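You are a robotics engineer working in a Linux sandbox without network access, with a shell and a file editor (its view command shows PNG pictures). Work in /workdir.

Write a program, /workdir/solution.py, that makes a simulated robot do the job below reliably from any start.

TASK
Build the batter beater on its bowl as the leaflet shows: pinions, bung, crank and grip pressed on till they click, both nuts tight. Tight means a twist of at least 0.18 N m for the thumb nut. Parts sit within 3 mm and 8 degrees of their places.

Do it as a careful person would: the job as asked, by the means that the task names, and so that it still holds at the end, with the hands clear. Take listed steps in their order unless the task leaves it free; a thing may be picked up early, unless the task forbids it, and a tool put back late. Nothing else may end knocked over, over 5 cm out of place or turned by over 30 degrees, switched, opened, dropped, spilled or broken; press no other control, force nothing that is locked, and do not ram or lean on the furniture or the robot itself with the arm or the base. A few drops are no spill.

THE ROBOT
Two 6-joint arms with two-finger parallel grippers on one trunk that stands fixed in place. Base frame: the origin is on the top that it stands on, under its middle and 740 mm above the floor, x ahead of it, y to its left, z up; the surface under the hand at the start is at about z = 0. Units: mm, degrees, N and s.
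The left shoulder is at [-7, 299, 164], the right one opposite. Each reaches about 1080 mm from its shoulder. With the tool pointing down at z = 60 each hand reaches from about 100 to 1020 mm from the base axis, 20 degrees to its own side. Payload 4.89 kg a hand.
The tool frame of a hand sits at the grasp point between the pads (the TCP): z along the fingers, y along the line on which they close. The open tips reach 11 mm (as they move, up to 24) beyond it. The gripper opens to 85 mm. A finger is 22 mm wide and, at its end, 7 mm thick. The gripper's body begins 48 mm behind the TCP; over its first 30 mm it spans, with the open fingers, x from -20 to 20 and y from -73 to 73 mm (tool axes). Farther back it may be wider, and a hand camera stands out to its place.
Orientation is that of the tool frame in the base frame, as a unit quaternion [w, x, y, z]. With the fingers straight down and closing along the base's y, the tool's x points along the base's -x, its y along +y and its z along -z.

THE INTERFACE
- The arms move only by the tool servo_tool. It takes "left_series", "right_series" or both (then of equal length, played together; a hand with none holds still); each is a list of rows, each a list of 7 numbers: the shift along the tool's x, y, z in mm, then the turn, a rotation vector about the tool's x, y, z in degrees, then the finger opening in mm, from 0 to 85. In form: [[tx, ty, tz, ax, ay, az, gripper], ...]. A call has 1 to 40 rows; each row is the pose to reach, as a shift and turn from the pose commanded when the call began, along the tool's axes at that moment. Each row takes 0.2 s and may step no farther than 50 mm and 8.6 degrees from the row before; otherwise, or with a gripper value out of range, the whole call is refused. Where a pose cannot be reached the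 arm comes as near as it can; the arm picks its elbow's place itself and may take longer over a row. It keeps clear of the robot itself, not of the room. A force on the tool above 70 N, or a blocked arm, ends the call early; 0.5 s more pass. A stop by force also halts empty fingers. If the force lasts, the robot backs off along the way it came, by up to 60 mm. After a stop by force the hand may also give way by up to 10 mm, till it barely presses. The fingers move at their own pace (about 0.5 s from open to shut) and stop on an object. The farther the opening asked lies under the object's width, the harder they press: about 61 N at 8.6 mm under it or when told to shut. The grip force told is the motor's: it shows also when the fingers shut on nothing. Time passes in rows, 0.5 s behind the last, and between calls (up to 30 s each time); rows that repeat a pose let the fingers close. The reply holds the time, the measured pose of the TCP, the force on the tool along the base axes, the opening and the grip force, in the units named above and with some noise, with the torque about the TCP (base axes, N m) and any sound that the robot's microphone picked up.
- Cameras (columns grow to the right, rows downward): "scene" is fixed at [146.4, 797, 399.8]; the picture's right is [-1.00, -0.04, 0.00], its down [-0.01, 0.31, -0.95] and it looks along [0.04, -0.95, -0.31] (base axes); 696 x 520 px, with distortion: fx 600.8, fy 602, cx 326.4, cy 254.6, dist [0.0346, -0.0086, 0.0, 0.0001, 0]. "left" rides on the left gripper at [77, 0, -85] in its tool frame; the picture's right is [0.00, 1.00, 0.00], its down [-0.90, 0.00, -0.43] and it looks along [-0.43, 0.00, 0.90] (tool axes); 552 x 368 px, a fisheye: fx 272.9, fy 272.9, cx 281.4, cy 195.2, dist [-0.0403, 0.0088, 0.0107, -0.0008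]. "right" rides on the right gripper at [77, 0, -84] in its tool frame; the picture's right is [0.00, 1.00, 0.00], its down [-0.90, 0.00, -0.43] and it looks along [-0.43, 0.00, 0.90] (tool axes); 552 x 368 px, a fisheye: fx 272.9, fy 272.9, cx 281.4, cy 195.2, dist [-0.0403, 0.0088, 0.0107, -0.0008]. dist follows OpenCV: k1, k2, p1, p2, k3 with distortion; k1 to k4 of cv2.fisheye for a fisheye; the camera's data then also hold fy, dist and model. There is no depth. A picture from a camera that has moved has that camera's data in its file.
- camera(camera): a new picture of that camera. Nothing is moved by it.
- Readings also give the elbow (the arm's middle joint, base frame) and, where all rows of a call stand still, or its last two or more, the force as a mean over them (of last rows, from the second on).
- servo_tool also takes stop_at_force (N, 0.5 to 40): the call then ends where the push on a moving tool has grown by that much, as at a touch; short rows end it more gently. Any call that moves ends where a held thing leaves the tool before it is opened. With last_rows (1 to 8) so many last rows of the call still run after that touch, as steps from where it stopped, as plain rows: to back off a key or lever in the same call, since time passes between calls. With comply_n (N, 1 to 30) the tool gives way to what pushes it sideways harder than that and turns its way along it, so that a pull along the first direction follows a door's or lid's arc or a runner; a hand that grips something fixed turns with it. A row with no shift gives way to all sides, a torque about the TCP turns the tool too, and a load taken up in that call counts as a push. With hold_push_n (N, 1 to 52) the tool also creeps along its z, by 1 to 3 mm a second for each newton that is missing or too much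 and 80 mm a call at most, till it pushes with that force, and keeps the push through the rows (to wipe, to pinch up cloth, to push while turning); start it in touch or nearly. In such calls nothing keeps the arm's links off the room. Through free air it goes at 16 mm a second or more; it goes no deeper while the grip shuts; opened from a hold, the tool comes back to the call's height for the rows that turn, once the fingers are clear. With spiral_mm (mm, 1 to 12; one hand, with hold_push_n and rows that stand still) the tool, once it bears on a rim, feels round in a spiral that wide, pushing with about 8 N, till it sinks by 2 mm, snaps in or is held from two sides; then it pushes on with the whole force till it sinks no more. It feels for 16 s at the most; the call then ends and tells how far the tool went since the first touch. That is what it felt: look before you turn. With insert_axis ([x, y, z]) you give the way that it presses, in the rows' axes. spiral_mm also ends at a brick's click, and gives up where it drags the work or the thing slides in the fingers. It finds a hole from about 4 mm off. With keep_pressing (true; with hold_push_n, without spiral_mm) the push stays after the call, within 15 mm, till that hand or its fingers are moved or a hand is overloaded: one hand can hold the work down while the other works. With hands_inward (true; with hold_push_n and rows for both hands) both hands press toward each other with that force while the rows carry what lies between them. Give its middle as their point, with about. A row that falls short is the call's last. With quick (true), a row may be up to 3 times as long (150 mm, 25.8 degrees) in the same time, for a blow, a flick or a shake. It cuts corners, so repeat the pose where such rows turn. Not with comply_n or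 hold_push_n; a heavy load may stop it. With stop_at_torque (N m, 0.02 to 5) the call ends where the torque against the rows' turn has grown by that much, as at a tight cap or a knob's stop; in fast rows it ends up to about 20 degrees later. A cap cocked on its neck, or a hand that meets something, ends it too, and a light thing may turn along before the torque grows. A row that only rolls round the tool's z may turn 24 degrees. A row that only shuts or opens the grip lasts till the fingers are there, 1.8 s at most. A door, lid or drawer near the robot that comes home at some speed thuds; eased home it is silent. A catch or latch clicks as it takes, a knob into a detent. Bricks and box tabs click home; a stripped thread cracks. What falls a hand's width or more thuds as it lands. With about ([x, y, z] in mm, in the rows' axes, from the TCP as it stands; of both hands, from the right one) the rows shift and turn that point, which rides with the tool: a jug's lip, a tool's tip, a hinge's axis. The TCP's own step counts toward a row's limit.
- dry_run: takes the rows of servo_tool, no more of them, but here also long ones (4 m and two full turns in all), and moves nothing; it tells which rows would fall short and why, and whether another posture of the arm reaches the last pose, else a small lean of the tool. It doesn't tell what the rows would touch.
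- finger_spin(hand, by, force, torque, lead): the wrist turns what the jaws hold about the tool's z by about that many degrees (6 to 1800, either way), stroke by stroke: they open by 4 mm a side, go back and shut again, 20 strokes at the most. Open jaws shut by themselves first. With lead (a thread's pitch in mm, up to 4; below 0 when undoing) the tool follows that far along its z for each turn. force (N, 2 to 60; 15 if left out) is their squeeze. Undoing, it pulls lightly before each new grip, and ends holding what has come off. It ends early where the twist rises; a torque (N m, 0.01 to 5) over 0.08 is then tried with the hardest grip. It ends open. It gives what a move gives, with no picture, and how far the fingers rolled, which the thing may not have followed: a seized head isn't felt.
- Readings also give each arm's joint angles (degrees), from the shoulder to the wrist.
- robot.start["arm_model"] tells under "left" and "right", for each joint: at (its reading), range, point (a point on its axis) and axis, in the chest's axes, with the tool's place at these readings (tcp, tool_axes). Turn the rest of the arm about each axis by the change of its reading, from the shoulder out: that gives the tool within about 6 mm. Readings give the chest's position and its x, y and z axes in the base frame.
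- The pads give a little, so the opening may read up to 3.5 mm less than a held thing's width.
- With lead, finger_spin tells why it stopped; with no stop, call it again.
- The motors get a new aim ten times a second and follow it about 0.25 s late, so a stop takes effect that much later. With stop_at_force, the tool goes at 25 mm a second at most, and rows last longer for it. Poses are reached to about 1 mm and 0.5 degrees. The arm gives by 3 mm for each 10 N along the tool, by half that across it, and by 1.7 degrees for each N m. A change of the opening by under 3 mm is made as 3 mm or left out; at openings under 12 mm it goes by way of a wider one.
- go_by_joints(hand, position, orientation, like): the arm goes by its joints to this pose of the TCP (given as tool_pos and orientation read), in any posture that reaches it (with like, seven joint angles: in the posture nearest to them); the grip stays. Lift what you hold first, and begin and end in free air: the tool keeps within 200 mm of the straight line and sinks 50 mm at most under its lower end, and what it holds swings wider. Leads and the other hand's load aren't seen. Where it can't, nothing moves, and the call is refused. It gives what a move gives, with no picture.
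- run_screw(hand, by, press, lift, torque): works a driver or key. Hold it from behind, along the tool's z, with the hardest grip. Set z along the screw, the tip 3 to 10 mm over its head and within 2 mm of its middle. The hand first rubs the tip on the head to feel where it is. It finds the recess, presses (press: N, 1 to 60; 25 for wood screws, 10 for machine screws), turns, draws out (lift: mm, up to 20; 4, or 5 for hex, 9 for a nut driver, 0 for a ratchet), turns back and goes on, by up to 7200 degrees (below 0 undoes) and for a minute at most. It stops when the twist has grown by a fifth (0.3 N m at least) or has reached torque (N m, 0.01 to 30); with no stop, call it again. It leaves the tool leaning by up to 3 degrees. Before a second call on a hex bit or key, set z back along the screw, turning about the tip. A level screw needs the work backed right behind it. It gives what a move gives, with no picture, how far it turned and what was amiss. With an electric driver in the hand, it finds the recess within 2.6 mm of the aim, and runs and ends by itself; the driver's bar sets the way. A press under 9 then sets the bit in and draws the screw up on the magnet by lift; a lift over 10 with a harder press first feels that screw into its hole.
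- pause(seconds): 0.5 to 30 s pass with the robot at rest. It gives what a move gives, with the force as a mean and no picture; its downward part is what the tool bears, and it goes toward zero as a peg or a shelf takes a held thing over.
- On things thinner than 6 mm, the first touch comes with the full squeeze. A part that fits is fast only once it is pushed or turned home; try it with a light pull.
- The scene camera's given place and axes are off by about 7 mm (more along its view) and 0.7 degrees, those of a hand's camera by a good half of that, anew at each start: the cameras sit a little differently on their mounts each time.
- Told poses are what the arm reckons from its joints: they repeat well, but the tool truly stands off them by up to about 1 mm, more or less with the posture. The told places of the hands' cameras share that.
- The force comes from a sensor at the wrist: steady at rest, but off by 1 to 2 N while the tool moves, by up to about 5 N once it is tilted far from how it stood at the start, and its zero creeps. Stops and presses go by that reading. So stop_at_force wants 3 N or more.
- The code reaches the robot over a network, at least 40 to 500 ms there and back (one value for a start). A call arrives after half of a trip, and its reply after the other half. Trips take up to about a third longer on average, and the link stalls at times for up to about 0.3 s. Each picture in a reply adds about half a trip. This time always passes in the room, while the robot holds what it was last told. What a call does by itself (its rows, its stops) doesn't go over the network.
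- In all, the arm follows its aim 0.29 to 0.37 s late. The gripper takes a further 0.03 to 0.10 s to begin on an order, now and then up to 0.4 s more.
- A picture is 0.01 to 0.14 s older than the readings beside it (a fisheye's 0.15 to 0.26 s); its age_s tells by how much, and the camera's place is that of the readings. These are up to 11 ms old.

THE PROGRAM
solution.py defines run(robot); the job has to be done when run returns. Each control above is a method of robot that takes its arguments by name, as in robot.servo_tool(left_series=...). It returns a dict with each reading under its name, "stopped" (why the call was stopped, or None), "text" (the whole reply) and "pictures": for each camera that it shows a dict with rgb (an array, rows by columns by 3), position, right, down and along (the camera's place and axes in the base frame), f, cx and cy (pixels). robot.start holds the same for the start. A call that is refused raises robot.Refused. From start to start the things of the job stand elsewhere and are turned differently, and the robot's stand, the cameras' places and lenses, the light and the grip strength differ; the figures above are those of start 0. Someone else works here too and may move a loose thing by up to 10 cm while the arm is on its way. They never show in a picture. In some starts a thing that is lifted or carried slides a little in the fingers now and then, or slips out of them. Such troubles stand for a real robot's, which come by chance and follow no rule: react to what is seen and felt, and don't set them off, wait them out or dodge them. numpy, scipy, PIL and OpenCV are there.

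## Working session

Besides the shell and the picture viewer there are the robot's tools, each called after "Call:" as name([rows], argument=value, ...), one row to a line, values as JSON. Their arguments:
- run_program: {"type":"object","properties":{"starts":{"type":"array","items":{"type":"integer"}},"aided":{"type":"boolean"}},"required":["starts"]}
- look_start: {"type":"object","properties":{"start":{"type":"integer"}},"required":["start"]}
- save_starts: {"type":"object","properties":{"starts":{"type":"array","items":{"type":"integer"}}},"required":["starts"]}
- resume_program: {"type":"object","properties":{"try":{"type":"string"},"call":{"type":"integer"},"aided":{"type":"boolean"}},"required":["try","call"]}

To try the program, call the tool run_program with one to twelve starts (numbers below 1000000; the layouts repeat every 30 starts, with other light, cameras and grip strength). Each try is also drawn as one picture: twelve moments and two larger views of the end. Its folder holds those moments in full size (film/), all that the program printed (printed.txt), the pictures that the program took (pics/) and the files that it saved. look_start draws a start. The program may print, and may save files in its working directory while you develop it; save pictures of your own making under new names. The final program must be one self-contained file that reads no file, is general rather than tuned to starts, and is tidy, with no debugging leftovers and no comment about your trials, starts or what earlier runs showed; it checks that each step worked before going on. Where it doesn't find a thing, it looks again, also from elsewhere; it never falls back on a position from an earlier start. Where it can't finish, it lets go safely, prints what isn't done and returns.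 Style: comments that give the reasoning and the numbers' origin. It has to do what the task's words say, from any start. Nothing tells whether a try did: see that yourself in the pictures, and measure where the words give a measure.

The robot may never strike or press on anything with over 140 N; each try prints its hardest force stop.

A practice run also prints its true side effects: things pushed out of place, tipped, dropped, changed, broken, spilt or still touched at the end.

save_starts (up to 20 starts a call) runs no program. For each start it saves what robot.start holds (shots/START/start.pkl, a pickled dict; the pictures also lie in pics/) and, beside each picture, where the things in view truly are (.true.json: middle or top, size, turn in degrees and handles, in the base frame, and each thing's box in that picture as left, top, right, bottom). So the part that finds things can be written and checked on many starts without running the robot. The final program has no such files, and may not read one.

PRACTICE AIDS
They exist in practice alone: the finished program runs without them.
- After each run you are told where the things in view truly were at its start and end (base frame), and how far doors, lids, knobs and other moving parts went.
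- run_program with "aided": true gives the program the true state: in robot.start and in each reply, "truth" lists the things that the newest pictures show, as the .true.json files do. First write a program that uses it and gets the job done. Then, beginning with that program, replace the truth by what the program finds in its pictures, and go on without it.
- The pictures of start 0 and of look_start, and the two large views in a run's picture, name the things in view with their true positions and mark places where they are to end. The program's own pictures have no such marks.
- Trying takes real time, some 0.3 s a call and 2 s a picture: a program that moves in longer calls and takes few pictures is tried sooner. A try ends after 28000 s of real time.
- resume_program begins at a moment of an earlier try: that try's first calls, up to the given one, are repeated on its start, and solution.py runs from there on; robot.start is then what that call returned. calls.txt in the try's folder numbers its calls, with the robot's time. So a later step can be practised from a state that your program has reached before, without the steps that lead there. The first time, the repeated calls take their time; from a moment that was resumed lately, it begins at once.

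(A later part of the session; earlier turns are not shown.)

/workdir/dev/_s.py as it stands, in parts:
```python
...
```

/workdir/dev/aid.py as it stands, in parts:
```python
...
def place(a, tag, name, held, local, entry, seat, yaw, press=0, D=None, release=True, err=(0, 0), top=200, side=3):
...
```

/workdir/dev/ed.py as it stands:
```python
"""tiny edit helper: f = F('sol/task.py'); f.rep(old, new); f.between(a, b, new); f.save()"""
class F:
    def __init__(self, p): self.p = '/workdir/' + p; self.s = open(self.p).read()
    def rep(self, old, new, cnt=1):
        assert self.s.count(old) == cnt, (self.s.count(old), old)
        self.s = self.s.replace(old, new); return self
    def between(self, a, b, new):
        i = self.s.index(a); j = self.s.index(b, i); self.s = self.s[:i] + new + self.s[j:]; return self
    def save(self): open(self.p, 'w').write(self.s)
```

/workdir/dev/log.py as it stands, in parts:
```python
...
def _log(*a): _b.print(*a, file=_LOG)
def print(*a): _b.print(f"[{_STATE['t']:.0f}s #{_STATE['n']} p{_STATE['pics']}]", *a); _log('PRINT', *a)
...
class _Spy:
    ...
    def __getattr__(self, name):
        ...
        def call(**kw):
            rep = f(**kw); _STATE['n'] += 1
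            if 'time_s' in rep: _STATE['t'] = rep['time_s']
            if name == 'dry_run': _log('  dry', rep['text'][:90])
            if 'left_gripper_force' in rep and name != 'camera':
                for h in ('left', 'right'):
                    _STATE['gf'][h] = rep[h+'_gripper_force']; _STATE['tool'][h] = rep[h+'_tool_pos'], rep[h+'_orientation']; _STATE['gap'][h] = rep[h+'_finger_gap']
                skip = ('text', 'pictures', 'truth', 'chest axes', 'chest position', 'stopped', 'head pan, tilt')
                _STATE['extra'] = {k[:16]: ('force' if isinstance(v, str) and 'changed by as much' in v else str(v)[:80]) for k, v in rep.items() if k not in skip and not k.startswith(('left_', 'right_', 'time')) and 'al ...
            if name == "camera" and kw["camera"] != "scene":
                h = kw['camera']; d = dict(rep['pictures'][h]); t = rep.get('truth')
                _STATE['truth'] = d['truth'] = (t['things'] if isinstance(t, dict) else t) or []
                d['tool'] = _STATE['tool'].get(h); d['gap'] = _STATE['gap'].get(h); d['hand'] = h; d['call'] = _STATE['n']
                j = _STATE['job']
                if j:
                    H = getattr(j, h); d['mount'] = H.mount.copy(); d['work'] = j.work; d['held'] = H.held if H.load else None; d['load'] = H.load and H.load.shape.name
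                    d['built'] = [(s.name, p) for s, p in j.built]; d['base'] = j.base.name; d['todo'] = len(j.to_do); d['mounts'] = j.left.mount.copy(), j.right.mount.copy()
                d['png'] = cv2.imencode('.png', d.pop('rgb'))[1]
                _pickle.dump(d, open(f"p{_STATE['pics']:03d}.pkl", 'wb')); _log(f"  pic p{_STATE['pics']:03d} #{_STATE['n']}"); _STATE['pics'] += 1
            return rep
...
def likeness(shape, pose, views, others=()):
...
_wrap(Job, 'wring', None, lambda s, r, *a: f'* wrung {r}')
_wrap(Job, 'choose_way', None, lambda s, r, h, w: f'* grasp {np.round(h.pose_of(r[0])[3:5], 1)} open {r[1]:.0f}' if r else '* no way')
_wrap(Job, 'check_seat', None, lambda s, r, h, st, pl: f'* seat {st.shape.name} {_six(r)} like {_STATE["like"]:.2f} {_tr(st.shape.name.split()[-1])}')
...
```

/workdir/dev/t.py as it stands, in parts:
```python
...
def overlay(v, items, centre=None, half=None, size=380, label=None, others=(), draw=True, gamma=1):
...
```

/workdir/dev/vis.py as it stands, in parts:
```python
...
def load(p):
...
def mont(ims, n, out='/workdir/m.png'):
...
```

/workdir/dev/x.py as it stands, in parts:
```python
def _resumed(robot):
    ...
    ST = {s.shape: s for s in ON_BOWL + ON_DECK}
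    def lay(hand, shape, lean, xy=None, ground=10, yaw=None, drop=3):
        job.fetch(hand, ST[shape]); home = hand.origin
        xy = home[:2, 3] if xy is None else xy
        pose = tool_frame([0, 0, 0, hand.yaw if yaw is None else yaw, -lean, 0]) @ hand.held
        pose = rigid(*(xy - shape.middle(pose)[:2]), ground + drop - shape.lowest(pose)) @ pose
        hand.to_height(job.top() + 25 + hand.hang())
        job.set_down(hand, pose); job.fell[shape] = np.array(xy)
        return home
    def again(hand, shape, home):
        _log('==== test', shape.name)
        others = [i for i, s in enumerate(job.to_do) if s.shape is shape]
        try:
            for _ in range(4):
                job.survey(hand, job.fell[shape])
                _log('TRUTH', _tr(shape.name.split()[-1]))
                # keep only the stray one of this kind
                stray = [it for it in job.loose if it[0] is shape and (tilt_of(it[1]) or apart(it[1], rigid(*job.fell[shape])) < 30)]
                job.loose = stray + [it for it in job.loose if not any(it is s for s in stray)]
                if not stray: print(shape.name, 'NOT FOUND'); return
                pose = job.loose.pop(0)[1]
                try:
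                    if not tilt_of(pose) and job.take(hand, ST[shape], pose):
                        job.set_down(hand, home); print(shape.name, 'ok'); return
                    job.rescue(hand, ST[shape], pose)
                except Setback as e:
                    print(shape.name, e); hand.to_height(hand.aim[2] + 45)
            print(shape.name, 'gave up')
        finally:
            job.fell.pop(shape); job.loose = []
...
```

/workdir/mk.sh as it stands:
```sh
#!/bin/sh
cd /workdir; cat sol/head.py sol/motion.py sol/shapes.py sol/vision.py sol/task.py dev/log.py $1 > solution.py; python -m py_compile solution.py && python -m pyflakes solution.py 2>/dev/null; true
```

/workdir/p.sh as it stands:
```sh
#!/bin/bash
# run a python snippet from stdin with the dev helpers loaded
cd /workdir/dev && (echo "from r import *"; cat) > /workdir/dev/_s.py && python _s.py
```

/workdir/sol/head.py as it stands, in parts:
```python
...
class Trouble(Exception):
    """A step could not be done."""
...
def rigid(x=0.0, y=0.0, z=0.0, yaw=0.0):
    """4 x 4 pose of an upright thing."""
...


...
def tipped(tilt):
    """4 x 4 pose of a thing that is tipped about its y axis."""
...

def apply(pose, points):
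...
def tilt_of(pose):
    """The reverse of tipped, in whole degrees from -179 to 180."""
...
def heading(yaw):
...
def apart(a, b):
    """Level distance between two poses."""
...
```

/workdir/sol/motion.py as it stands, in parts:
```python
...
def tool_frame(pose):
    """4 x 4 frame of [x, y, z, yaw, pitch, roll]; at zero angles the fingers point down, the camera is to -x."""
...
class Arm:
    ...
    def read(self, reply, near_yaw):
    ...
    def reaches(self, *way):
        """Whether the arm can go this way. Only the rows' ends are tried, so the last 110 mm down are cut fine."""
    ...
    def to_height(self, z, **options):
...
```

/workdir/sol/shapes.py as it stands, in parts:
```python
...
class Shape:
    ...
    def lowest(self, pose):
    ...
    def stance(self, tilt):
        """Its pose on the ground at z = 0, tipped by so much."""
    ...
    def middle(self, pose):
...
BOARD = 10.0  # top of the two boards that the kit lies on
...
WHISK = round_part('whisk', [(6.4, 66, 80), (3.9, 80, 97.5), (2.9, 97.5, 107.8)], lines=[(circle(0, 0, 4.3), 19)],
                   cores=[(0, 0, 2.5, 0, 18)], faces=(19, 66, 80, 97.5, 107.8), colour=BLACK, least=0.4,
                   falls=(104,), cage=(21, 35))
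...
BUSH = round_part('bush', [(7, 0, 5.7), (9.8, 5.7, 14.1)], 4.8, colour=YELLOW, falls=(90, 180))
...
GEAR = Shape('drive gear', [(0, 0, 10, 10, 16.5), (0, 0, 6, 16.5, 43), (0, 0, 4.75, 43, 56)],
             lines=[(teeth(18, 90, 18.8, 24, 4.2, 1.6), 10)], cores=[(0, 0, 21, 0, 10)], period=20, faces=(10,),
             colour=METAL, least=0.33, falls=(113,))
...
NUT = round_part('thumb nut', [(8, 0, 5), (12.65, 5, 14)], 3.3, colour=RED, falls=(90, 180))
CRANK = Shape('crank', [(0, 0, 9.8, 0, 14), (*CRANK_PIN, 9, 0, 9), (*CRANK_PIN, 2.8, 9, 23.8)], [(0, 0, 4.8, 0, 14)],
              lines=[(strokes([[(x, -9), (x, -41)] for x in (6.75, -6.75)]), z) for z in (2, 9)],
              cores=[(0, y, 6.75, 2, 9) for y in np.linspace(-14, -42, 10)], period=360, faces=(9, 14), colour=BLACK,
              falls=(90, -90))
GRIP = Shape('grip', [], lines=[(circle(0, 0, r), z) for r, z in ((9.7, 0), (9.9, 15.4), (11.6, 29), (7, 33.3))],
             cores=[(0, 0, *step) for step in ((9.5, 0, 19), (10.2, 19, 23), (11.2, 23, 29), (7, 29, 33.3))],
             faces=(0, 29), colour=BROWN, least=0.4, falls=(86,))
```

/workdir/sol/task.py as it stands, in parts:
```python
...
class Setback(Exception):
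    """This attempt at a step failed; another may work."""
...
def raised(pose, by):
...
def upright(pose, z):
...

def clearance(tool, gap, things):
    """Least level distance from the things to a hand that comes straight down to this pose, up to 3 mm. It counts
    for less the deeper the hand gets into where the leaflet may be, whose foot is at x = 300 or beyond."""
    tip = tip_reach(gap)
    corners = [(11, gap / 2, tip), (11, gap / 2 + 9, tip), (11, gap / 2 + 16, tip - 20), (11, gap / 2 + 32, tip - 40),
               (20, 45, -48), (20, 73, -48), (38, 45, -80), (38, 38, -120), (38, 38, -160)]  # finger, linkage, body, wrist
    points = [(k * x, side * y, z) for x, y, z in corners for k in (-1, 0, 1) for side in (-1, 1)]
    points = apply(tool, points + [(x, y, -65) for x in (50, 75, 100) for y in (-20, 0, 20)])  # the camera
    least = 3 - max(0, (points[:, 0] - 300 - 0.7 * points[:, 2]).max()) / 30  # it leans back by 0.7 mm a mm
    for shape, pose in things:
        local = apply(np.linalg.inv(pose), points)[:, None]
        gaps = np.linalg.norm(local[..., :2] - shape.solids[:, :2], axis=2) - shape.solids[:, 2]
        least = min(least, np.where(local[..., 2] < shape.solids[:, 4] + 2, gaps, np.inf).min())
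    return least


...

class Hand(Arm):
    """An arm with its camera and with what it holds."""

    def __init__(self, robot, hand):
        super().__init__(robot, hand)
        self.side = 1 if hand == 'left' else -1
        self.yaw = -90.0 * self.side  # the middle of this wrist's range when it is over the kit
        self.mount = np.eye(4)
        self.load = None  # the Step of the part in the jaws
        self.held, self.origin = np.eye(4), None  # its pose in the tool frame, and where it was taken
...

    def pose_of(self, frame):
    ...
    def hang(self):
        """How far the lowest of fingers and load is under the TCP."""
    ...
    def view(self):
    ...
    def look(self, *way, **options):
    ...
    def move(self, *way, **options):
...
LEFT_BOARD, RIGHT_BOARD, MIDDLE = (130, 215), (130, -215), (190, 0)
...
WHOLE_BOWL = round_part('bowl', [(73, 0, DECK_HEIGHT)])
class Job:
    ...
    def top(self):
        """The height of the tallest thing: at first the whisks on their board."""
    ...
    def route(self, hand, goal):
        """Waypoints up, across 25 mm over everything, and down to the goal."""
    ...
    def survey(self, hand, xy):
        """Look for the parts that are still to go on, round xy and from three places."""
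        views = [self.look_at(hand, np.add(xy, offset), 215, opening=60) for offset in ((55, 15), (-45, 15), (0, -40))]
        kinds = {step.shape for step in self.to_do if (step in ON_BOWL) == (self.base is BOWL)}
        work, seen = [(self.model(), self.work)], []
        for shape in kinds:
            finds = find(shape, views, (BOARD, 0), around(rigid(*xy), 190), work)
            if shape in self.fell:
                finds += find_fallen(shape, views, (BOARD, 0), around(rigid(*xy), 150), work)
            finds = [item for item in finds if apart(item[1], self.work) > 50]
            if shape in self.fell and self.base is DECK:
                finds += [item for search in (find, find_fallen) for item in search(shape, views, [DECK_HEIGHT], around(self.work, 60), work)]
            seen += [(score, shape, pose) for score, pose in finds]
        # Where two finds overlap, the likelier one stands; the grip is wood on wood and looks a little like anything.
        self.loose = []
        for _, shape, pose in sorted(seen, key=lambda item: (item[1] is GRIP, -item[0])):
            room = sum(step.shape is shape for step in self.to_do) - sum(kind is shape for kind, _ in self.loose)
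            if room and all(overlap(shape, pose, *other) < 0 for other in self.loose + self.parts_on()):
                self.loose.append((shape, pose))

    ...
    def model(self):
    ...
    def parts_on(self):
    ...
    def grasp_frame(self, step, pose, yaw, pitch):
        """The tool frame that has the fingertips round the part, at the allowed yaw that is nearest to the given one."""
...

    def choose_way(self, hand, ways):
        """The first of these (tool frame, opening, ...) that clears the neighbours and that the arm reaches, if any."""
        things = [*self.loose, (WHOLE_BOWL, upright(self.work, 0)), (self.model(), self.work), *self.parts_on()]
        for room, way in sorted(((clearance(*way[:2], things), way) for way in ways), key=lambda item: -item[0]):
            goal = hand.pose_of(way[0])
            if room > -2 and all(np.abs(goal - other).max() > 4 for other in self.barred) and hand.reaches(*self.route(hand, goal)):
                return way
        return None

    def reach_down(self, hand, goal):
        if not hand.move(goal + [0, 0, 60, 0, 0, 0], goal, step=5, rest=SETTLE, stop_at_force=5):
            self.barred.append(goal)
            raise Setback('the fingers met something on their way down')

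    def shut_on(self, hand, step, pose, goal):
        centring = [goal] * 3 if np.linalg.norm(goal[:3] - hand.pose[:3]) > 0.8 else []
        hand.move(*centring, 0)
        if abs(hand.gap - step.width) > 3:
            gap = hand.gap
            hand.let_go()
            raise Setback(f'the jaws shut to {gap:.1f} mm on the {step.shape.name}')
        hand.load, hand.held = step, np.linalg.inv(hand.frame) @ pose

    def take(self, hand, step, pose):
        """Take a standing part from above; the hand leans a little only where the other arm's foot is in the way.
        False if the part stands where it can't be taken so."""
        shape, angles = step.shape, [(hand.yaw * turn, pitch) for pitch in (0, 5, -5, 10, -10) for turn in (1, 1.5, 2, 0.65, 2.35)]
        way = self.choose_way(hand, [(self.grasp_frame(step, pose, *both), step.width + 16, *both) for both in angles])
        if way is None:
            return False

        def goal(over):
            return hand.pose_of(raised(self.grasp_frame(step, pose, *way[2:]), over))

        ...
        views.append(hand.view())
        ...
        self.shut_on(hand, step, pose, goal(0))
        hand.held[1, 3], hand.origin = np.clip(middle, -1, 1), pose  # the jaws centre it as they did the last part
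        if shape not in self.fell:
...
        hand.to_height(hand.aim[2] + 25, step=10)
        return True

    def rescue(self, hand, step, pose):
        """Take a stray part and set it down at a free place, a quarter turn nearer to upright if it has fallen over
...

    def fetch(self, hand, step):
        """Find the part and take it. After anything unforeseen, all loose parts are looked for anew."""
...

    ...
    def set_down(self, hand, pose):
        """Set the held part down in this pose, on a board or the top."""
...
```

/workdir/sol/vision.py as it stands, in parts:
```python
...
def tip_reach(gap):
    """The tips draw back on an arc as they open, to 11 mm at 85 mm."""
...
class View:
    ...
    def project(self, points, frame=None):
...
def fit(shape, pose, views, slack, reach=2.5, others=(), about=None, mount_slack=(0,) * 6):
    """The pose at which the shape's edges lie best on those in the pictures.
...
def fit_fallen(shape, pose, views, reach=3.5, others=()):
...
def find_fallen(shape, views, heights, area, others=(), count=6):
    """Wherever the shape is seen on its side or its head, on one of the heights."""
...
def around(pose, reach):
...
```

```bash
cd /workdir && grep -n "====\|TRUTH\|PRINT\|^-- \|grasp\|no way\|STOP" runs/035_start41/log.txt | cut -c1-175 | awk 'BEGIN{p=""} {k=$0; sub(/^[0-9]+:/,"",k); if (k ~ /STOP/) {c++; if (c<=2) print} else {if (c>2) print "   ... " c " stops"; c=0; print}}' | head -130
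```

```text
8:-- take
10:* grasp [-90.  -0.] open 31
18:-- set_down
94:==== test post
102:TRUTH [([121.0, -164.0, 24.0], -90.0, 0), ([117.0, -247.0, 18.0], 171.0, 90)]
103:-- rescue
105:* grasp [-98.9  15. ] open 32
116:* grasp [-30.9 -60. ] open 24
117:-- set_down
122:  l 327s #92 [132.9, -237.4, 38.3, -31.0, -59.2, -1.1] err [0.0, 0.1, 5.1] F [0.0, 2.1, -0.5] Mz 0.23 gap 16.0 49.8 {'stop_at_force': 4} {'the left forearm': '', 'stopped 
132:TRUTH [([121.0, -164.0, 24.0], -90.0, 0), ([123.0, -232.0, 24.0], -155.0, 180)]
133:-- take
135:* grasp [-90.  -0.] open 31
142:-- set_down
146:  l 366s #110 [119.8, -230.1, 44.3, -90.4, -0.3, -0.0] err [0.2, -0.6, 2.8] F [0.1, 0.8, 1.0] Mz 0.01 gap 15.6 49.7 {'stop_at_force': 4} {'stopped in row 1': 'force'} STOP
149:PRINT post ok
157:-- take
159:* grasp [-90.  -0.] open 40
167:-- set_down
235:==== test grip
243:TRUTH []
244:PRINT grip NOT FOUND
252:-- take
261:* grasp [-180.    5.] open 35
269:-- set_down
458:==== test bush
466:TRUTH [([5.0, -158.0, 17.0], -16.0, 0), ([5.0, -230.0, 17.0], -90.0, 0)]
467:-- take
478:* grasp [-211.5    5. ] open 35
485:-- set_down
490:  l 718s #372 [6.3, -162.7, 42.1, -180.2, 4.1, -0.5] err [-0.0, -0.2, 2.6] F [-0.1, 0.6, 0.4] Mz 0.02 gap 19.9 50.1 {'stop_at_force': 4} {'stopped in row 1': 'force'} STOP
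493:PRINT bush ok
501:-- take
508:* grasp [-90.   5.] open 41
516:-- set_down
584:==== test thumb nut
592:TRUTH [([3.0, -185.0, 17.0], 114.0, 180), ([63.0, -296.0, 17.0], -90.0, 0)]
593:-- rescue
595:* grasp [-180.   15.] open 41
598:  l 834s #454 [6.8, -184.5, 48.0, -179.9, 14.7, -0.1] err [-0.2, 0.1, 10.5, 0.1, -0.3, -0.1] F [0.0, 1.1, 0.3] Mz 0.03 gap 41.7 0.5 {'stop_at_force': 5} {'stopped in row 1
599:PRINT thumb nut the fingers met something on their way down
608:TRUTH [([3.0, -185.0, 17.0], 113.0, 180), ([63.0, -296.0, 17.0], -90.0, 0)]
609:-- rescue
611:* grasp [-210.   15.] open 41
614:  l 865s #465 [5.6, -186.9, 45.9, -209.9, 15.1, -0.1] err [-0.7, 0.2, 8.4, 0.1, 0.1, -0.1] F [0.1, 0.9, 0.1] Mz 0.02 gap 41.7 0.0 {'stop_at_force': 5} {'stopped in row 1':
615:PRINT thumb nut the fingers met something on their way down
624:TRUTH [([3.0, -186.0, 17.0], 113.0, 180), ([63.0, -296.0, 17.0], -90.0, 0)]
625:-- rescue
627:* grasp [-240.   15.] open 41
656:* no way
657:-- set_down
662:  l 913s #505 [3.4, -188.6, 38.0, -239.7, 14.3, -0.8] err [-0.6, -0.1, 3.3] F [0.0, 0.9, 0.2] Mz 0.02 gap 25.7 49.8 {'stop_at_force': 4} {'stopped in row 1': 'force'} STOP
672:TRUTH [([3.0, -186.0, 17.0], 114.0, 180), ([63.0, -296.0, 17.0], -90.0, 0)]
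673:-- take
675:* grasp [-90.  -0.] open 41
682:-- set_down
704:PRINT thumb nut ok
712:-- take
714:* grasp [-90.9  -0. ] open 35
722:-- set_down
730:==== test crank
738:TRUTH [([259.0, -146.0, 22.0], -91.0, 0)]
739:PRINT crank NOT FOUND
754:-- take
756:* grasp [-90.  -0.] open 40
759:  l 1088s #578 [184.3, -297.8, 55.7, -90.3, 0.0, -0.2] err [0.3, 0.1, 12.7, -0.3, 0.0, -0.2] F [-0.6, 1.0, -0.2] Mz -0.01 gap 40.2 0.1 {'stop_at_force': 5} {'stopped in ro
761:PRINT scratch bung the fingers met something on their way down
769:-- take
771:* grasp [-89.9  -0. ] open 28
779:-- set_down
846:==== test drive gear
854:TRUTH [([167.0, -13.0, 109.0], -95.0, 0), ([121.0, -296.0, 15.0], -90.0, 0), ([185.0, -103.0, 33.0], -88.0, 15), ([262.0, 198.0, 15.0], -1.0, 0)]
855:PRINT drive gear NOT FOUND
```

```bash
cd /workdir && sed -n '18,28p;117,124p;627,656p' runs/035_start41/log.txt | cut -c1-260 | awk '!/^  dry/ || !s[$0]++'; grep -o "'the left forearm[^}]*" runs/035_start41/log.txt | sort | uniq -c | head -3; grep -h "forearm" runs/035_start41/*.txt | grep -v "^  l " | head -3
```

```text
-- set_down
  l 221s #15 [120.4, -241.7, 195.3, -89.9, -39.6, -0.2] err [0.1, 4.8, 131.8, 0.1, 15.4, -0.2] F [-1.1, 0.9, -0.2] Mz -0.14 gap 15.2 49.2  {'left hand out of': "row 6 (row 6: the arm would meet the robot's body; short by 2.0 mm and 7.0 degre"} 
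  l 222s #16 [120.3, -241.8, 193.2, -89.9, -39.6, -0.1] err [-0.0, 4.7, 132.7, 0.1, 15.4, -0.1] F [-1.0, 0.8, 0.3] Mz -0.12 gap 15.2 49.4 {'stop_at_force': 5} {'left hand out of': "row 1 (row 1: the arm would meet the robot's body; short by 3.0 mm and 0.0 degr
  l 223s #17 [120.3, -241.8, 193.2, -89.9, -39.6, -0.1] err [-0.0, 0.6, 0.6, -0.1, 1.5, -0.2] F [-0.9, 0.8, 0.2] Mz -0.12 gap 15.2 49.7   
  lined [ -29.54 -209.18] miss [ 0.05 -1.37] z -52.1
  l 230s #18 [119.9, -241.5, 140.9, -89.9, -39.6, -0.1] err [-0.4, 0.9, 99.3] F [-0.9, 0.9, 0.3] Mz -0.11 gap 15.2 49.7 {'stop_at_force': 4} {'left hand out of': "row 29 (row 29: the arm would meet the robot's body; short by 5.0 mm and 0.0 deg"} 
  l 231s #19 [119.9, -241.5, 140.9, -89.9, -39.6, -0.1] err [-0.1, 4.7, 4.7, 0.1, 15.4, -0.1] F [-1.3, 0.7, 0.4] Mz -0.14 gap 15.2 50.2 {'stop_at_force': 5} {'left hand out of': "row 1 (row 1: the arm would meet the robot's body; short by 3.0 mm and 8.0 degre"
  l 232s #20 [119.9, -241.6, 140.8, -90.0, -40.3, -0.3] err [-0.1, 0.7, 0.7, -0.3, 0.9, -0.7] F [-1.4, 1.0, 0.7] Mz -0.16 gap 15.2 49.9   
  lined [ -29.85 -208.9 ] miss [-0.17 -1.17] z 23.6
  l 234s #21 [120.1, -241.5, 126.7, -90.0, -40.3, -0.3] err [0.1, 0.8, 85.5] F [-1.5, 1.1, 0.8] Mz -0.15 gap 15.2 50.2 {'stop_at_force': 4} {'left hand out of': "row 9 (row 9: the arm would meet the robot's body; short by 4.0 mm and 0.0 degre"} 
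  l 236s #22 [120.1, -241.5, 126.7, -90.0, -40.3, -0.3] err [0.4, 4.4, 4.5, -0.0, 14.7, -0.3] F [-1.1, 1.1, 0.9] Mz -0.13 gap 15.2 49.5 {'stop_at_force': 5} {'left hand out of': 'row 1 (row 1: the arm would meet the other arm; short by 3.0 mm and 7.0 degrees)'
-- set_down
  l 322s #89 [132.8, -237.5, 60.1, -30.9, -60.2, -1.0] err [-0.1, -0.0, -0.5, -0.0, -0.2, 0.0] F [0.4, 2.0, -2.4] Mz 0.23 gap 16.0 49.3   
  l 323s #90 [132.6, -237.4, 57.1, -30.8, -60.1, -1.0] err [-0.3, 0.1, -0.5, 0.0, -0.1, 0.1] F [0.6, 2.5, -2.1] Mz 0.29 gap 16.0 49.5 {'stop_at_force': 5}  
  l 324s #91 [132.6, -237.4, 57.1, -31.0, -59.3, -1.2] err [-0.3, 0.1, -0.5, -0.3, 0.0, -0.4] F [0.3, 2.4, -2.8] Mz 0.27 gap 16.0 50.2   
  lined [ -28.65 -220.31] miss [-0.03 -0.12] z -58.9
  l 327s #92 [132.9, -237.4, 38.3, -31.0, -59.2, -1.1] err [0.0, 0.1, 5.1] F [0.0, 2.1, -0.5] Mz 0.23 gap 16.0 49.8 {'stop_at_force': 4} {'the left forearm': '', 'stopped in row 1': 'force'} STOP
  l 329s #93 [132.8, -237.6, 53.4, -31.0, -59.1, -1.1] err [-0.1, -0.1, 0.1] F [0.5, 2.2, -2.8] Mz 0.24 gap 24.2 0.0   
  l 330s #94 [132.9, -237.6, 97.9, -31.0, -59.1, -1.1] err [0.0, -0.1, -0.4] F [0.3, 2.2, -2.5] Mz 0.22 gap 24.2 0.1   
* grasp [-240.   15.] open 41
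  l 894s #474 [4.7, -189.1, 107.1, -239.9, 15.1, 0.1] err [-0.7, -0.1, -0.4, 0.1, 0.1, 0.1] F [-0.5, 0.9, -0.8] Mz -0.01 gap 41.7 0.0 {'opening': np.float64(41.25)}  
  pic p049 #475
  l 898s #476 [4.0, -188.6, 37.7, -239.9, 15.1, 0.1] err [-0.6, 0.4, 0.2, 0.1, 0.1, 0.1] F [-0.3, 0.8, -0.8] Mz 0.0 gap 41.7 0.0 {'stop_at_force': 5}  
  pic p050 #477
  l 900s #478 [4.0, -188.5, 37.8, -239.9, 15.1, 0.1] err [] F [-0.3, 1.1, -0.2] Mz 0.01 gap 25.7 50.2   
  l 902s #479 [3.7, -188.7, 189.9, -239.9, 15.0, 0.0] err [-0.7, 0.1, 0.6] F [-0.2, 1.0, -0.9] Mz -0.01 gap 25.7 49.4   
  dry left hand would fall short: row 5, 6, 7, 8, 9, 10, 11, 12, 13, 14, 15, 16, 17, 18 (row 5: 
  dry left hand would fall short: row 5, 6, 7, 8, 9, 10, 11, 12, 13, 14, 15, 16, 17 (row 5: the 
  dry left hand would fall short: row 5, 6, 7, 8, 9, 10, 11, 12, 13, 14, 15, 16, 17, 18, 19 (row
  dry left hand would fall short: row 6, 7, 8, 9, 10, 11, 12, 13, 14, 15, 16, 17, 18, 19, 20 (ro
  dry left hand would fall short: row 4, 5, 6, 7, 8, 9, 10, 11, 12, 13, 14, 15, 16 (row 4: the a
  dry left hand would fall short: row 7, 8, 9, 10, 11, 12, 13, 14, 15, 16, 17, 18, 19, 20, 21 (r
  dry left hand would fall short: row 7, 8, 9, 10, 11, 12, 13, 14, 15, 16, 17, 18, 19, 20, 21, 2
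  dry left hand would fall short: row 2, 3, 4, 5, 6, 7, 8, 9, 10, 11, 12, 13, 14, 15 (row 2: the
  dry left hand would fall short: row 6, 7, 8, 9, 10, 11, 12, 13, 14, 15, 16, 17, 18 (row 6: the
  dry left hand would fall short: row 6, 7, 8, 9, 10, 11, 12, 13, 14, 15, 16, 17 (row 6: the arm
  dry left hand would fall short: row 7, 8, 9, 10, 11, 12, 13, 14, 15, 16, 17, 18, 19 (row 7: jo
  dry left hand would fall short: row 2, 3, 4, 5, 6, 7, 8, 9, 10, 11, 12, 13, 14, 15, 16 (row 2:
  dry left hand would fall short: row 1, 2, 3, 4, 5, 6, 7, 8, 9, 10, 11, 12, 13, 14, 15 (row 1: 
  dry left hand would fall short: row 7, 8, 9, 10, 11, 12, 13, 14, 15, 16, 17, 18, 19, 20 (row 7
* no way
      1 'the left forearm': '', 'stopped in row 1': 'force'
```

View /workdir/runs/035_start41/film.png

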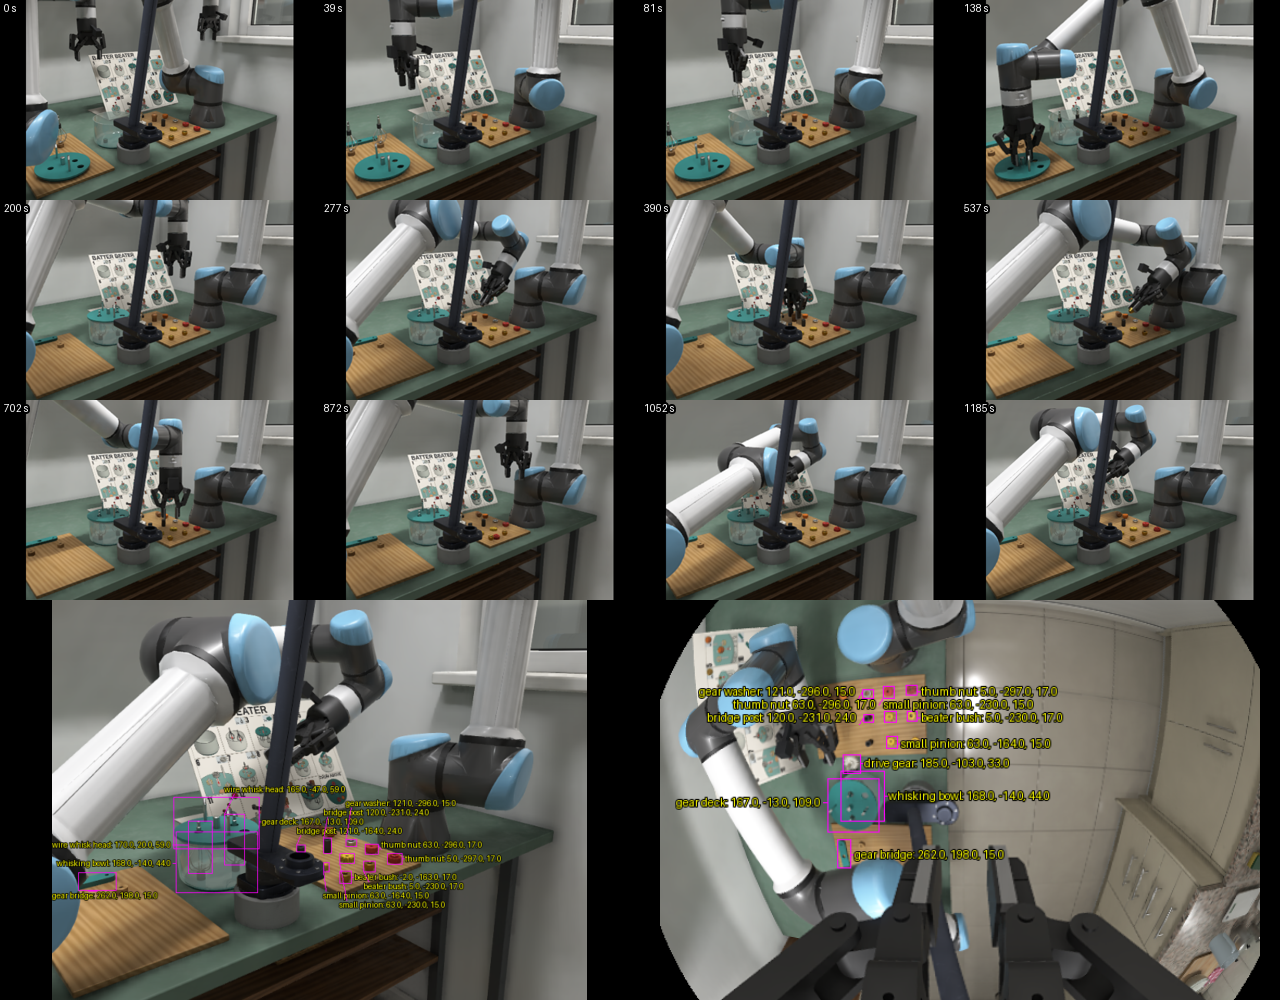

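```bash
cd /workdir && sed -n '591p;671p' runs/035_start41/log.txt | sed 's/\.[0-9]//g' | cut -c1-560; sed -n '723,728p;780,781p;842,850p' runs/035_start41/log.txt | grep "^  l" | cut -c1-250; ./p.sh <<'E'
import re
L=open('/workdir/runs/035_start41/log.txt').read().split('\n')
ims=[]
for ln in (591,671):
    ns=[int(re.match(r'  pic p(\d+)',x)[1]) for x in L[:ln] if x.startswith('  pic')][-3:]
    V=[rv(35,41,n) for n in ns]
    up=fit(NUT,rigid(2,-184.5,10),V,(1.5,1.5,0,0,0,0),3.5); hd=fit_fallen(NUT,rigid(2,-184.5,10)@NUT.stance(180),V)
    print(ns,likeness(NUT,up,V),likeness(NUT,hd,V),[(round(float(s),2),p[:3,3].round(),tilt_of(p)) for s,p in find_fallen(NUT,V,(10,),around(up,50))])
    ims+=[overlay(v,[(NUT,hd)],centre=v.project(up[:3,3]),half=45,size=300,gamma=.7,draw=k==0) for k,v in enumerate(V[:2])]
mont(ims,4)
E
```

```text
* survey post [119, -229, 10] 0 t0 | bush [4, -228, 10] 0 t0 | post [121, -161, 10] 0 t0 | bung [184, -297, 10] 0 t0 | thumb nut [62, -294, 10] 0 t0 | washer [120, -294, 10] 0 t0 | thumb nut [1, -183, 24] -180 t180 | drive gear [187, -165, 10] -0 t0 | pinion [62, -162, 10] -0 t0 | pinion [62, -228, 10] 0 t0
* survey post [119, -229, 10] 0 t0 | post [120, -162, 10] 0 t0 | thumb nut [62, -294, 10] 0 t0 | bush [-3, -161, 10] 0 t0 | bung [184, -297, 10] 0 t0 | washer [120, -294, 10] 0 t0 | bush [4, -228, 10] 0 t0 | thumb nut [1, -184, 10] 0 t0 | drive gear [187, -166, 10] -0 t0 | pinion [62, -162, 10] 1 t0 | pinion [62, -228, 10] -0 t0
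  l 1006s #551 [257.2, -183.9, 187.7, -89.9, -63.9, 0.2] err [-0.1, 1.0, 87.5, 0.1, 6.1, 0.2] F [-1.6, 0.5, -1.5] Mz -0.26 gap 18.7 49.6  {'left hand out of': 'row 9 (row 9: joint 3 at its end (1 is at the shoulder); short by 1.0 mm and 6.0'} 
  l 1010s #552 [257.2, -184.2, 102.9, -89.7, -69.3, 0.4] err [-0.1, 0.7, 5.7, 0.3, 0.7, 0.4] F [-1.4, 0.6, -1.3] Mz -0.23 gap 18.7 49.5 {'stop_at_force': 5} {'left hand out of': "row 18 (row 18: the arm would meet the robot's body; short by 6.0 mm an
  l 1011s #553 [257.3, -184.3, 103.4, -89.4, -68.6, 0.7] err [0.0, 0.4, 1.1, 0.4, 0.4, 0.5] F [-1.5, 0.6, -1.5] Mz -0.25 gap 18.7 49.9   
  lined [ 102.09 -140.09] miss [0.06 0.44] z -4.6
  l 1015s #554 [257.5, -184.3, 74.0, -89.4, -68.8, 0.7] err [0.2, 0.4, 2.0] F [-1.5, 0.9, 2.3] Mz -0.27 gap 18.7 49.6 {'stop_at_force': 4}  
  l 1017s #555 [257.5, -184.5, 88.1, -89.6, -68.7, 0.5] err [0.2, 0.1, -0.9] F [-2.0, 0.1, -1.7] Mz -0.33 gap 27.3 0.1   
  l 1122s #594 [186.4, -175.3, 205.7, -89.9, -60.4, 0.5] err [-0.8, 3.0, 138.4, 0.1, 19.6, 0.5] F [-1.8, 0.6, -1.5] Mz -0.26 gap 12.1 49.7  {'left hand out of': "row 9 (row 9: the arm would meet the robot's body; short by 1.0 mm and 5.0 degre"} 
  l 1124s #595 [186.6, -175.5, 202.3, -89.8, -61.0, 0.5] err [-0.6, 2.8, 138.0, 0.2, 19.0, 0.5] F [-2.0, 1.0, -1.8] Mz -0.3 gap 12.1 49.4 {'stop_at_force': 5} {'left hand out of': "row 2 (row 2: the arm would meet the robot's body; short by 7.0 mm an
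  lined [  29.99 -121.98] miss [ 0.11 -0.28] z 40.1
  l 1178s #641 [186.8, -175.6, 152.3, -90.1, -61.5, 0.1] err [-0.1, 0.8, 100.4] F [-1.9, 0.9, -0.8] Mz -0.28 gap 12.1 49.8 {'stop_at_force': 4} {'left hand out of': "row 2 (row 2: the arm would meet the robot's body; short by 4.0 mm and 0.0 degre"} 
  l 1180s #642 [186.9, -175.4, 167.6, -90.1, -61.5, 0.1] err [0.0, 0.8, 0.3] F [-1.8, 0.4, -1.5] Mz -0.29 gap 20.3 0.2   
  l 1181s #643 [186.9, -175.5, 202.9, -90.1, -61.5, 0.1] err [0.0, 0.7, -9.4] F [-1.8, 0.5, -1.4] Mz -0.28 gap 20.3 0.1  {'left hand out of': "row 3 (row 3: the arm would meet the robot's body; short by 9.0 mm and 0.0 degre"} 
  l 1183s #644 [186.9, -175.5, 202.8, -90.1, -61.5, 0.1] err [-55.1, 26.9, -12.2, -0.1, -61.5, 0.1] F [-1.9, 0.5, -0.8] Mz -0.3 gap 60.5 0.0 {'opening': 60} {'left hand out of': "row 1 (row 1: the arm would meet the robot's body; short by 12.0 mm and
  l 1184s #646 [186.9, -175.4, 202.8, -90.1, -61.5, 0.1] err [44.9, 27.0, -12.2, -0.1, -61.5, 0.1] F [-1.7, 0.7, -1.1] Mz -0.27 gap 60.5 0.0 {'opening': 60} {'left hand out of': "row 1 (row 1: the arm would meet the robot's body; short by 12.0 mm and
[38, 39, 40] 0.6583872 0.6758422 [(0.71, array([   3., -184.,   24.]), 180)]
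[51, 52, 53] 0.6293645 0.6014594 [(0.61, array([   2., -185.,   24.]), 180)]
```

View /workdir/m.png

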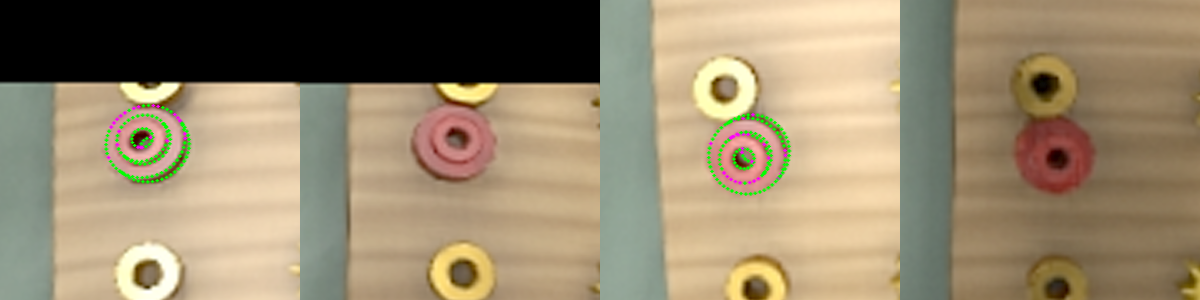

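```bash
cd /workdir/dev && python - <<'E'
from ed import F
f=F('sol/task.py')
f.between('def clearance(', 'class Hand(Arm)', '''def clearance(tool, gap, things, load=()):
    """Least level distance, up to 3 mm, from the things to a hand that comes straight down to this pose with the
    points of its load. It counts for less the deeper the hand gets into where the leaflet may be."""
    tip = tip_reach(gap)
    corners = [(11, gap / 2, tip), (11, gap / 2 + 9, tip), (11, gap / 2 + 16, tip - 20), (11, gap / 2 + 32, tip - 40),
               (20, 45, -48), (20, 73, -48), (38, 45, -80), (38, 38, -120), (38, 38, -160)]  # finger, linkage, body, wrist
    camera = [(x, y, -65) for x in (50, 75, 100) for y in (-20, 0, 20)]
    points = apply(tool, [*((k * x, side * y, z) for x, y, z in corners for k in (-1, 0, 1) for side in (-1, 1)), *camera, *load])
    least = 3 - max(0, (points[:, 0] - 300 - 0.7 * points[:, 2]).max()) / 30  # its foot is at x = 300 or beyond; it leans back
    least = min(least, apply(tool, camera)[:, 2].min() - BOARD - 5)
    for shape, pose in things:
        local = apply(np.linalg.inv(pose), points)[:, None]
        gaps = np.linalg.norm(local[..., :2] - shape.solids[:, :2], axis=2) - shape.solids[:, 2]
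        least = min(least, np.where(local[..., 2] < shape.solids[:, 4] + 2, gaps, np.inf).min())
    return least


def rescue_grips(step, tilt):
    """Ways to hold a stray part: the tool frame in its frame, its width between the jaws, and its tilt when let go.

    The first ones tip a fallen part a quarter turn about the line on which the jaws close, with the fingertips'
    corners 1.5 mm over the ground before and after. Let go 15 degrees short, it falls into its new stance by itself;
    only a whisk needs its stand. The other grips just serve to move it. Tall parts are taken by the shaft."""
    shape, side, after, tall = step.shape, np.sign(tilt), 90 * (tilt == 180), step.shape.top > 40
    stance, foot = shape.stance(tilt), step.tips if tall else 1.5
    _, y, z = shape.points[shape.points[:, 2] > foot + 3].T
    spot, width, length = np.array([0, (y.min() + y.max()) / 2, 0]), np.ptp(y), z[np.abs(y) < 11].max()
    floors = {angle: 1.5 - shape.stance(angle)[2, 3] for angle in (tilt, after)} | {0: foot}
    grips = []
    # The fingers' angle to the part's axis, and the camera's side; only a steep grip covers the crank's low end.
    for angle, camera in ([(55, 1), (50, -1)] * (shape is not CRANK) + [(75, 1)]) * bool(tilt):
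        grip = tipped(-after - angle * side) @ tool_frame([0, 0, 0, 90 + 90 * side * camera, 0, 0])
        ups = np.array([tipped(each)[2, :3] for each in (tilt, after)])
        heights = [floors[tilt], floors[after]] + 11 * np.abs(ups @ grip[:3, 0])
        spot = grip[:3, 3] = np.linalg.solve([*ups, (0, 1, 0)], [*heights, spot[1]])
        grips.append((grip, width, after + 15 * side * (shape is not WHISK)))
    holds = [(apply(stance, spot)[:2], yaw, width) for yaw in (0, 180)]
    holds += [((side * length / 2, 0), yaw, length) for yaw in (90, 270) if 0 < abs(tilt) < 180 and not tall]
    for lean, (xy, yaw, width) in itertools.product((0, 15, 30), holds):
        # Leaning, the tips' lower corner is kept as high as before, and brought nearer to the part's middle.
        tips = [*(xy - 0.25 * lean * heading(yaw)), floors[tilt] + stance[2, 3] + 0.19 * lean, yaw, -lean, 0]
        grips.append((np.linalg.inv(stance) @ tool_frame(tips), width, tilt))
    return [(grip @ rigid(z=-tip_reach(width)), width, release) for grip, width, release in grips]


''')
f.between('    def choose_way(','    def reach_down(','''    def choose_way(self, hand, ways, opening, load=(), least=-2):
        """Of these (tool frame, ...) the one that clears the neighbours best and that the arm reaches, if any."""
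        things = [*self.loose, (WHOLE_BOWL, upright(self.work, 0)), (self.model(), self.work), *self.parts_on()]
        for room, way in sorted(((clearance(way[0], opening, things, load), way) for way in ways), key=lambda item: -item[0]):
            goal = hand.pose_of(way[0])
            if room > least and all(np.abs(goal - other).max() > 4 for other in self.barred) and hand.reaches(*self.route(hand, goal)):
                return way
        return None

''')
f.rep("[(self.grasp_frame(step, pose, *both), step.width + 16, *both) for both in angles])","[(self.grasp_frame(step, pose, *both), *both) for both in angles], step.width + 16)")
f.rep("*way[2:]), over","*way[1:]), over")
f.between('    def rescue(', '    def fetch(', '''    def plan_rescue(self, hand, step, pose):
        """How to take a stray part and where to set it down: its pose, the grip, its width, and its new pose."""
        shape, tilt = step.shape, tilt_of(pose)
        grips = rescue_grips(step, tilt)
        poses = [pose @ rigid(yaw=yaw) for yaw in range(0, 360, 360 if tilt % 180 else int(shape.period or 30))]
        # The places that the hand has cleared are on the board, and so is the way from there to the other parts.
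        spots = hand.cleared[-3:] + [((x + place[0, 3]) / 2, (y + place[1, 3]) / 2, z) for x, y, z in hand.cleared[-1:] for _, place in self.loose]
        spots = [(*shape.middle(pose)[:2], shape.lowest(pose))] * bool(tilt) + sorted(spots, key=lambda spot: abs(spot[0] - RIGHT_BOARD[0]))[:6]
        for least, (grip, width, release) in itertools.product((2, -2), grips):
            pick = self.choose_way(hand, [(pose @ grip, pose) for pose in poses], width + 16, least=least)
            if pick is None:
                continue
            # A part that is only moved is laid so that the next grip finds the wrist in the middle of its range.
            stance, back = shape.stance(release), np.linalg.inv(grip)
            next_grip = stance @ (grip if release != tilt else grips[0][0] if tilt else tool_frame([0, 0, 0, step.yaw, 0, 0]))
            yaws = sorted(range(0, 360, 30), key=lambda yaw: abs(hand.pose_of(rigid(yaw=yaw) @ next_grip)[3] - hand.yaw))
            places = [rigid(*spot, yaw) @ stance for spot in (hand.cleared[-1:] if shape is WHISK and not release else spots[release == tilt:])
                      for yaw in yaws]
            drop = self.choose_way(hand, [(place @ grip, place) for place in places], width + 8, apply(back, shape.points[::5]), least)
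            if drop is not None:
                return pick[1], grip, width, drop[1]
        raise Setback(f'the hand found no way to the {shape.name}')

    def rescue(self, hand, step, pose):
        """Set a stray part down where it can be taken as usual, or at least nearer to that."""
        shape, (pose, grip, width, place) = step.shape, self.plan_rescue(hand, step, pose)
        views = [hand.look(*self.route(hand, hand.pose_of(raised(pose @ grip, 70))), opening=min(width + 16, 85))]
        pose = fit_fallen(shape, pose, views, 5)
        if likeness(shape, pose, views) < 0.6 * shape.least:
            raise Setback(f'the {shape.name} was no longer there')
        self.reach_down(hand, hand.pose_of(pose @ grip))
        pose = fit_fallen(shape, pose, views + [hand.view()])
        self.shut_on(hand, replace(step, width=width), pose, hand.pose_of(pose @ grip))
        hand.to_height(self.top() + 25 + hand.hang(), step=20)
        self.fell[shape] = place[:2, 3]
        self.set_down(hand, place)

''')
f.rep("hand.free_place = (*pose[:2, 3], shape.lowest(pose))","hand.cleared.append((*pose[:2, 3], shape.lowest(pose)))")
f.rep("self.free_place = None  # a place on the board that the hand has cleared","self.cleared = []  # the places on the board from which it has taken parts")
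f.rep("hand.held[1, 3], hand.origin = np.clip(middle, -1, 1), pose","hand.held[1, 3] = np.clip(middle, -1, 1)")
f.rep("hand.load, hand.held = step, np.linalg.inv(hand.frame) @ pose","hand.load, hand.held, hand.origin = step, np.linalg.inv(hand.frame) @ pose, pose")
f.save()
f=F('dev/log.py')
f.rep("lambda s, r, h, w: f'* grasp {np.round(h.pose_of(r[0])[3:5], 1)} open {r[1]:.0f}' if r else '* no way'","lambda s, r, h, w, *a, **k: f'* grasp {np.round(h.pose_of(r[0])[3:5], 1)} at {np.round(r[0][:3, 3])}' if r else '  no way'")
f.rep("{k[:16]: (","{k[:16 if v != '' else 200]: (").rep("if name == 'dry_run': _log('  dry', rep['text'][:90])","if name == 'dry_run': _log('  dry', rep['text'].split('(row')[-1][:70])")
f.save()
E
cd /workdir; ./p.sh <<'E'
import re
# upright parts: how do the head-standing stances score against them?
for s in (32,33,35,36,37,38,40,41):
    L=open(f'/workdir/runs/031_start{s}/log.txt').read().split('\n')
    i=[i for i,l in enumerate(L) if l.startswith('* survey') and 'bung' in l][:1]
    if not i: continue
    ns=[int(re.match(r'  pic p(\d+)',x)[1]) for x in L[:i[0]] if x.startswith('  pic')][-3:]; V=[rv(31,s,n) for n in ns]; o=[]
    for it in L[i[0]][9:].split(' | '):
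        name=it.split(' [')[0]; xyz=eval(it[it.index('['):it.index(']')+1])
        if name in('bush','bung','thumb nut'):
            sh=SH[name]; u=likeness(sh,rigid(*xyz),V)
            h=max(likeness(sh,fit_fallen(sh,rigid(*xyz[:2],z)@sh.stance(180),V),V) for z in (10,0)); o.append(f'{name[-4:]} {h/u:.2f}')
    print(s,o)
E
```

```text
32 [' nut 0.65', ' nut 0.64', 'bush 0.82', 'bung 0.73', 'bush 0.79']
35 [' nut 0.53', ' nut 0.66', 'bush 0.83', 'bush 0.83', 'bung 0.56']
36 [' nut 0.64', ' nut 0.66', 'bush 0.83', 'bush 0.88', 'bung 0.74']
37 [' nut 0.65', ' nut 0.67', 'bush 0.87', 'bush 0.82', 'bung 0.75']
38 [' nut 0.66', ' nut 0.67', 'bush 0.72', 'bush 0.77', 'bung 0.71']
40 [' nut 0.65', ' nut 0.64', 'bush 0.85', 'bush 0.75', 'bung 0.71']
41 [' nut 0.65', ' nut 0.66', 'bush 0.83', 'bush 0.80', 'bung 0.73']
```

```bash
cd /workdir/dev && python - <<'E'
from ed import F
f=F('sol/task.py')
f.rep('''        # Where two finds overlap, the likelier one stands; the grip is wood on wood and looks a little like anything.
''','''        # Where two finds overlap, the likelier one stands. The grip is wood on wood and looks a little like anything;
        # a part on its head shows all the edges that it shows on its foot, and more, so it wins a near tie.
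''')
f.rep("key=lambda item: (item[1] is GRIP, -item[0])):","key=lambda item: (item[1] is GRIP, -item[0] * (1.09 if tilt_of(item[2]) == 180 else 1))):")
f.save()
s=open('knock.txt').read()
i=s.index('def lay('); j=s.index('def again')
s=s[:i]+'''def lay(hand, shape, tilt, spot, yaws=range(0, 360, 30)):
    step = ST[shape]; job.fetch(hand, step); home = hand.origin; job.set_down(hand, home)
    job.survey(hand, home[:2, 3]); home = min((p for k, p in job.loose if k is shape), key=lambda p: apart(p, home)); job.loose = [it for it in job.loose if it[1] is not home]
    for grip, width, release in rescue_grips(step, tilt):
        if tilt and release == tilt: break
        pick = job.choose_way(hand, [(home @ rigid(yaw=y) @ grip, home @ rigid(yaw=y)) for y in range(0, 360, int(shape.period or 30))], width + 16, least=1)
        drop = pick and job.choose_way(hand, [(p @ grip, p) for y in yaws for p in [rigid(*spot, y) @ shape.stance(tilt)]], width + 8, apply(np.linalg.inv(grip), shape.points[::5]), 0)
        if drop:
            hand.move(*job.route(hand, hand.pose_of(raised(pick[0], 70))), opening=min(width + 16, 85))
            job.reach_down(hand, hand.pose_of(pick[0])); job.shut_on(hand, replace(step, width=width), pick[1], hand.pose_of(pick[0]))
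            hand.to_height(job.top() + 25 + hand.hang(), step=20); job.set_down(hand, drop[1]); job.fell[shape] = np.array(spot[:2])
            return home
    raise Trouble('cannot lay')
'''+s[j:]
open('knock.txt','w').write(s)
E
cd /workdir; (cat dev/knock.txt; cat <<'E'
for shape, tilt, spot, *more in ((GRIP, 86, (150, -197, 10)), (CRANK, 0, (195, -114, 0), [-92]), (BUSH, 90, (92, -197, 10)), (GEAR, 113, (235, -250, 10)), (NUT, 90, (150, -263, 10))):
    try:
        again(left, shape, lay(left, shape, tilt, spot, *more))
    except (Setback, Trouble) as e:
        print('scratch', shape.name, e); left.to_height(left.aim[2] + 45); job.loose = []
E
) | python dev/resume.py 31 41 36
```

```text
picture was call 108
```

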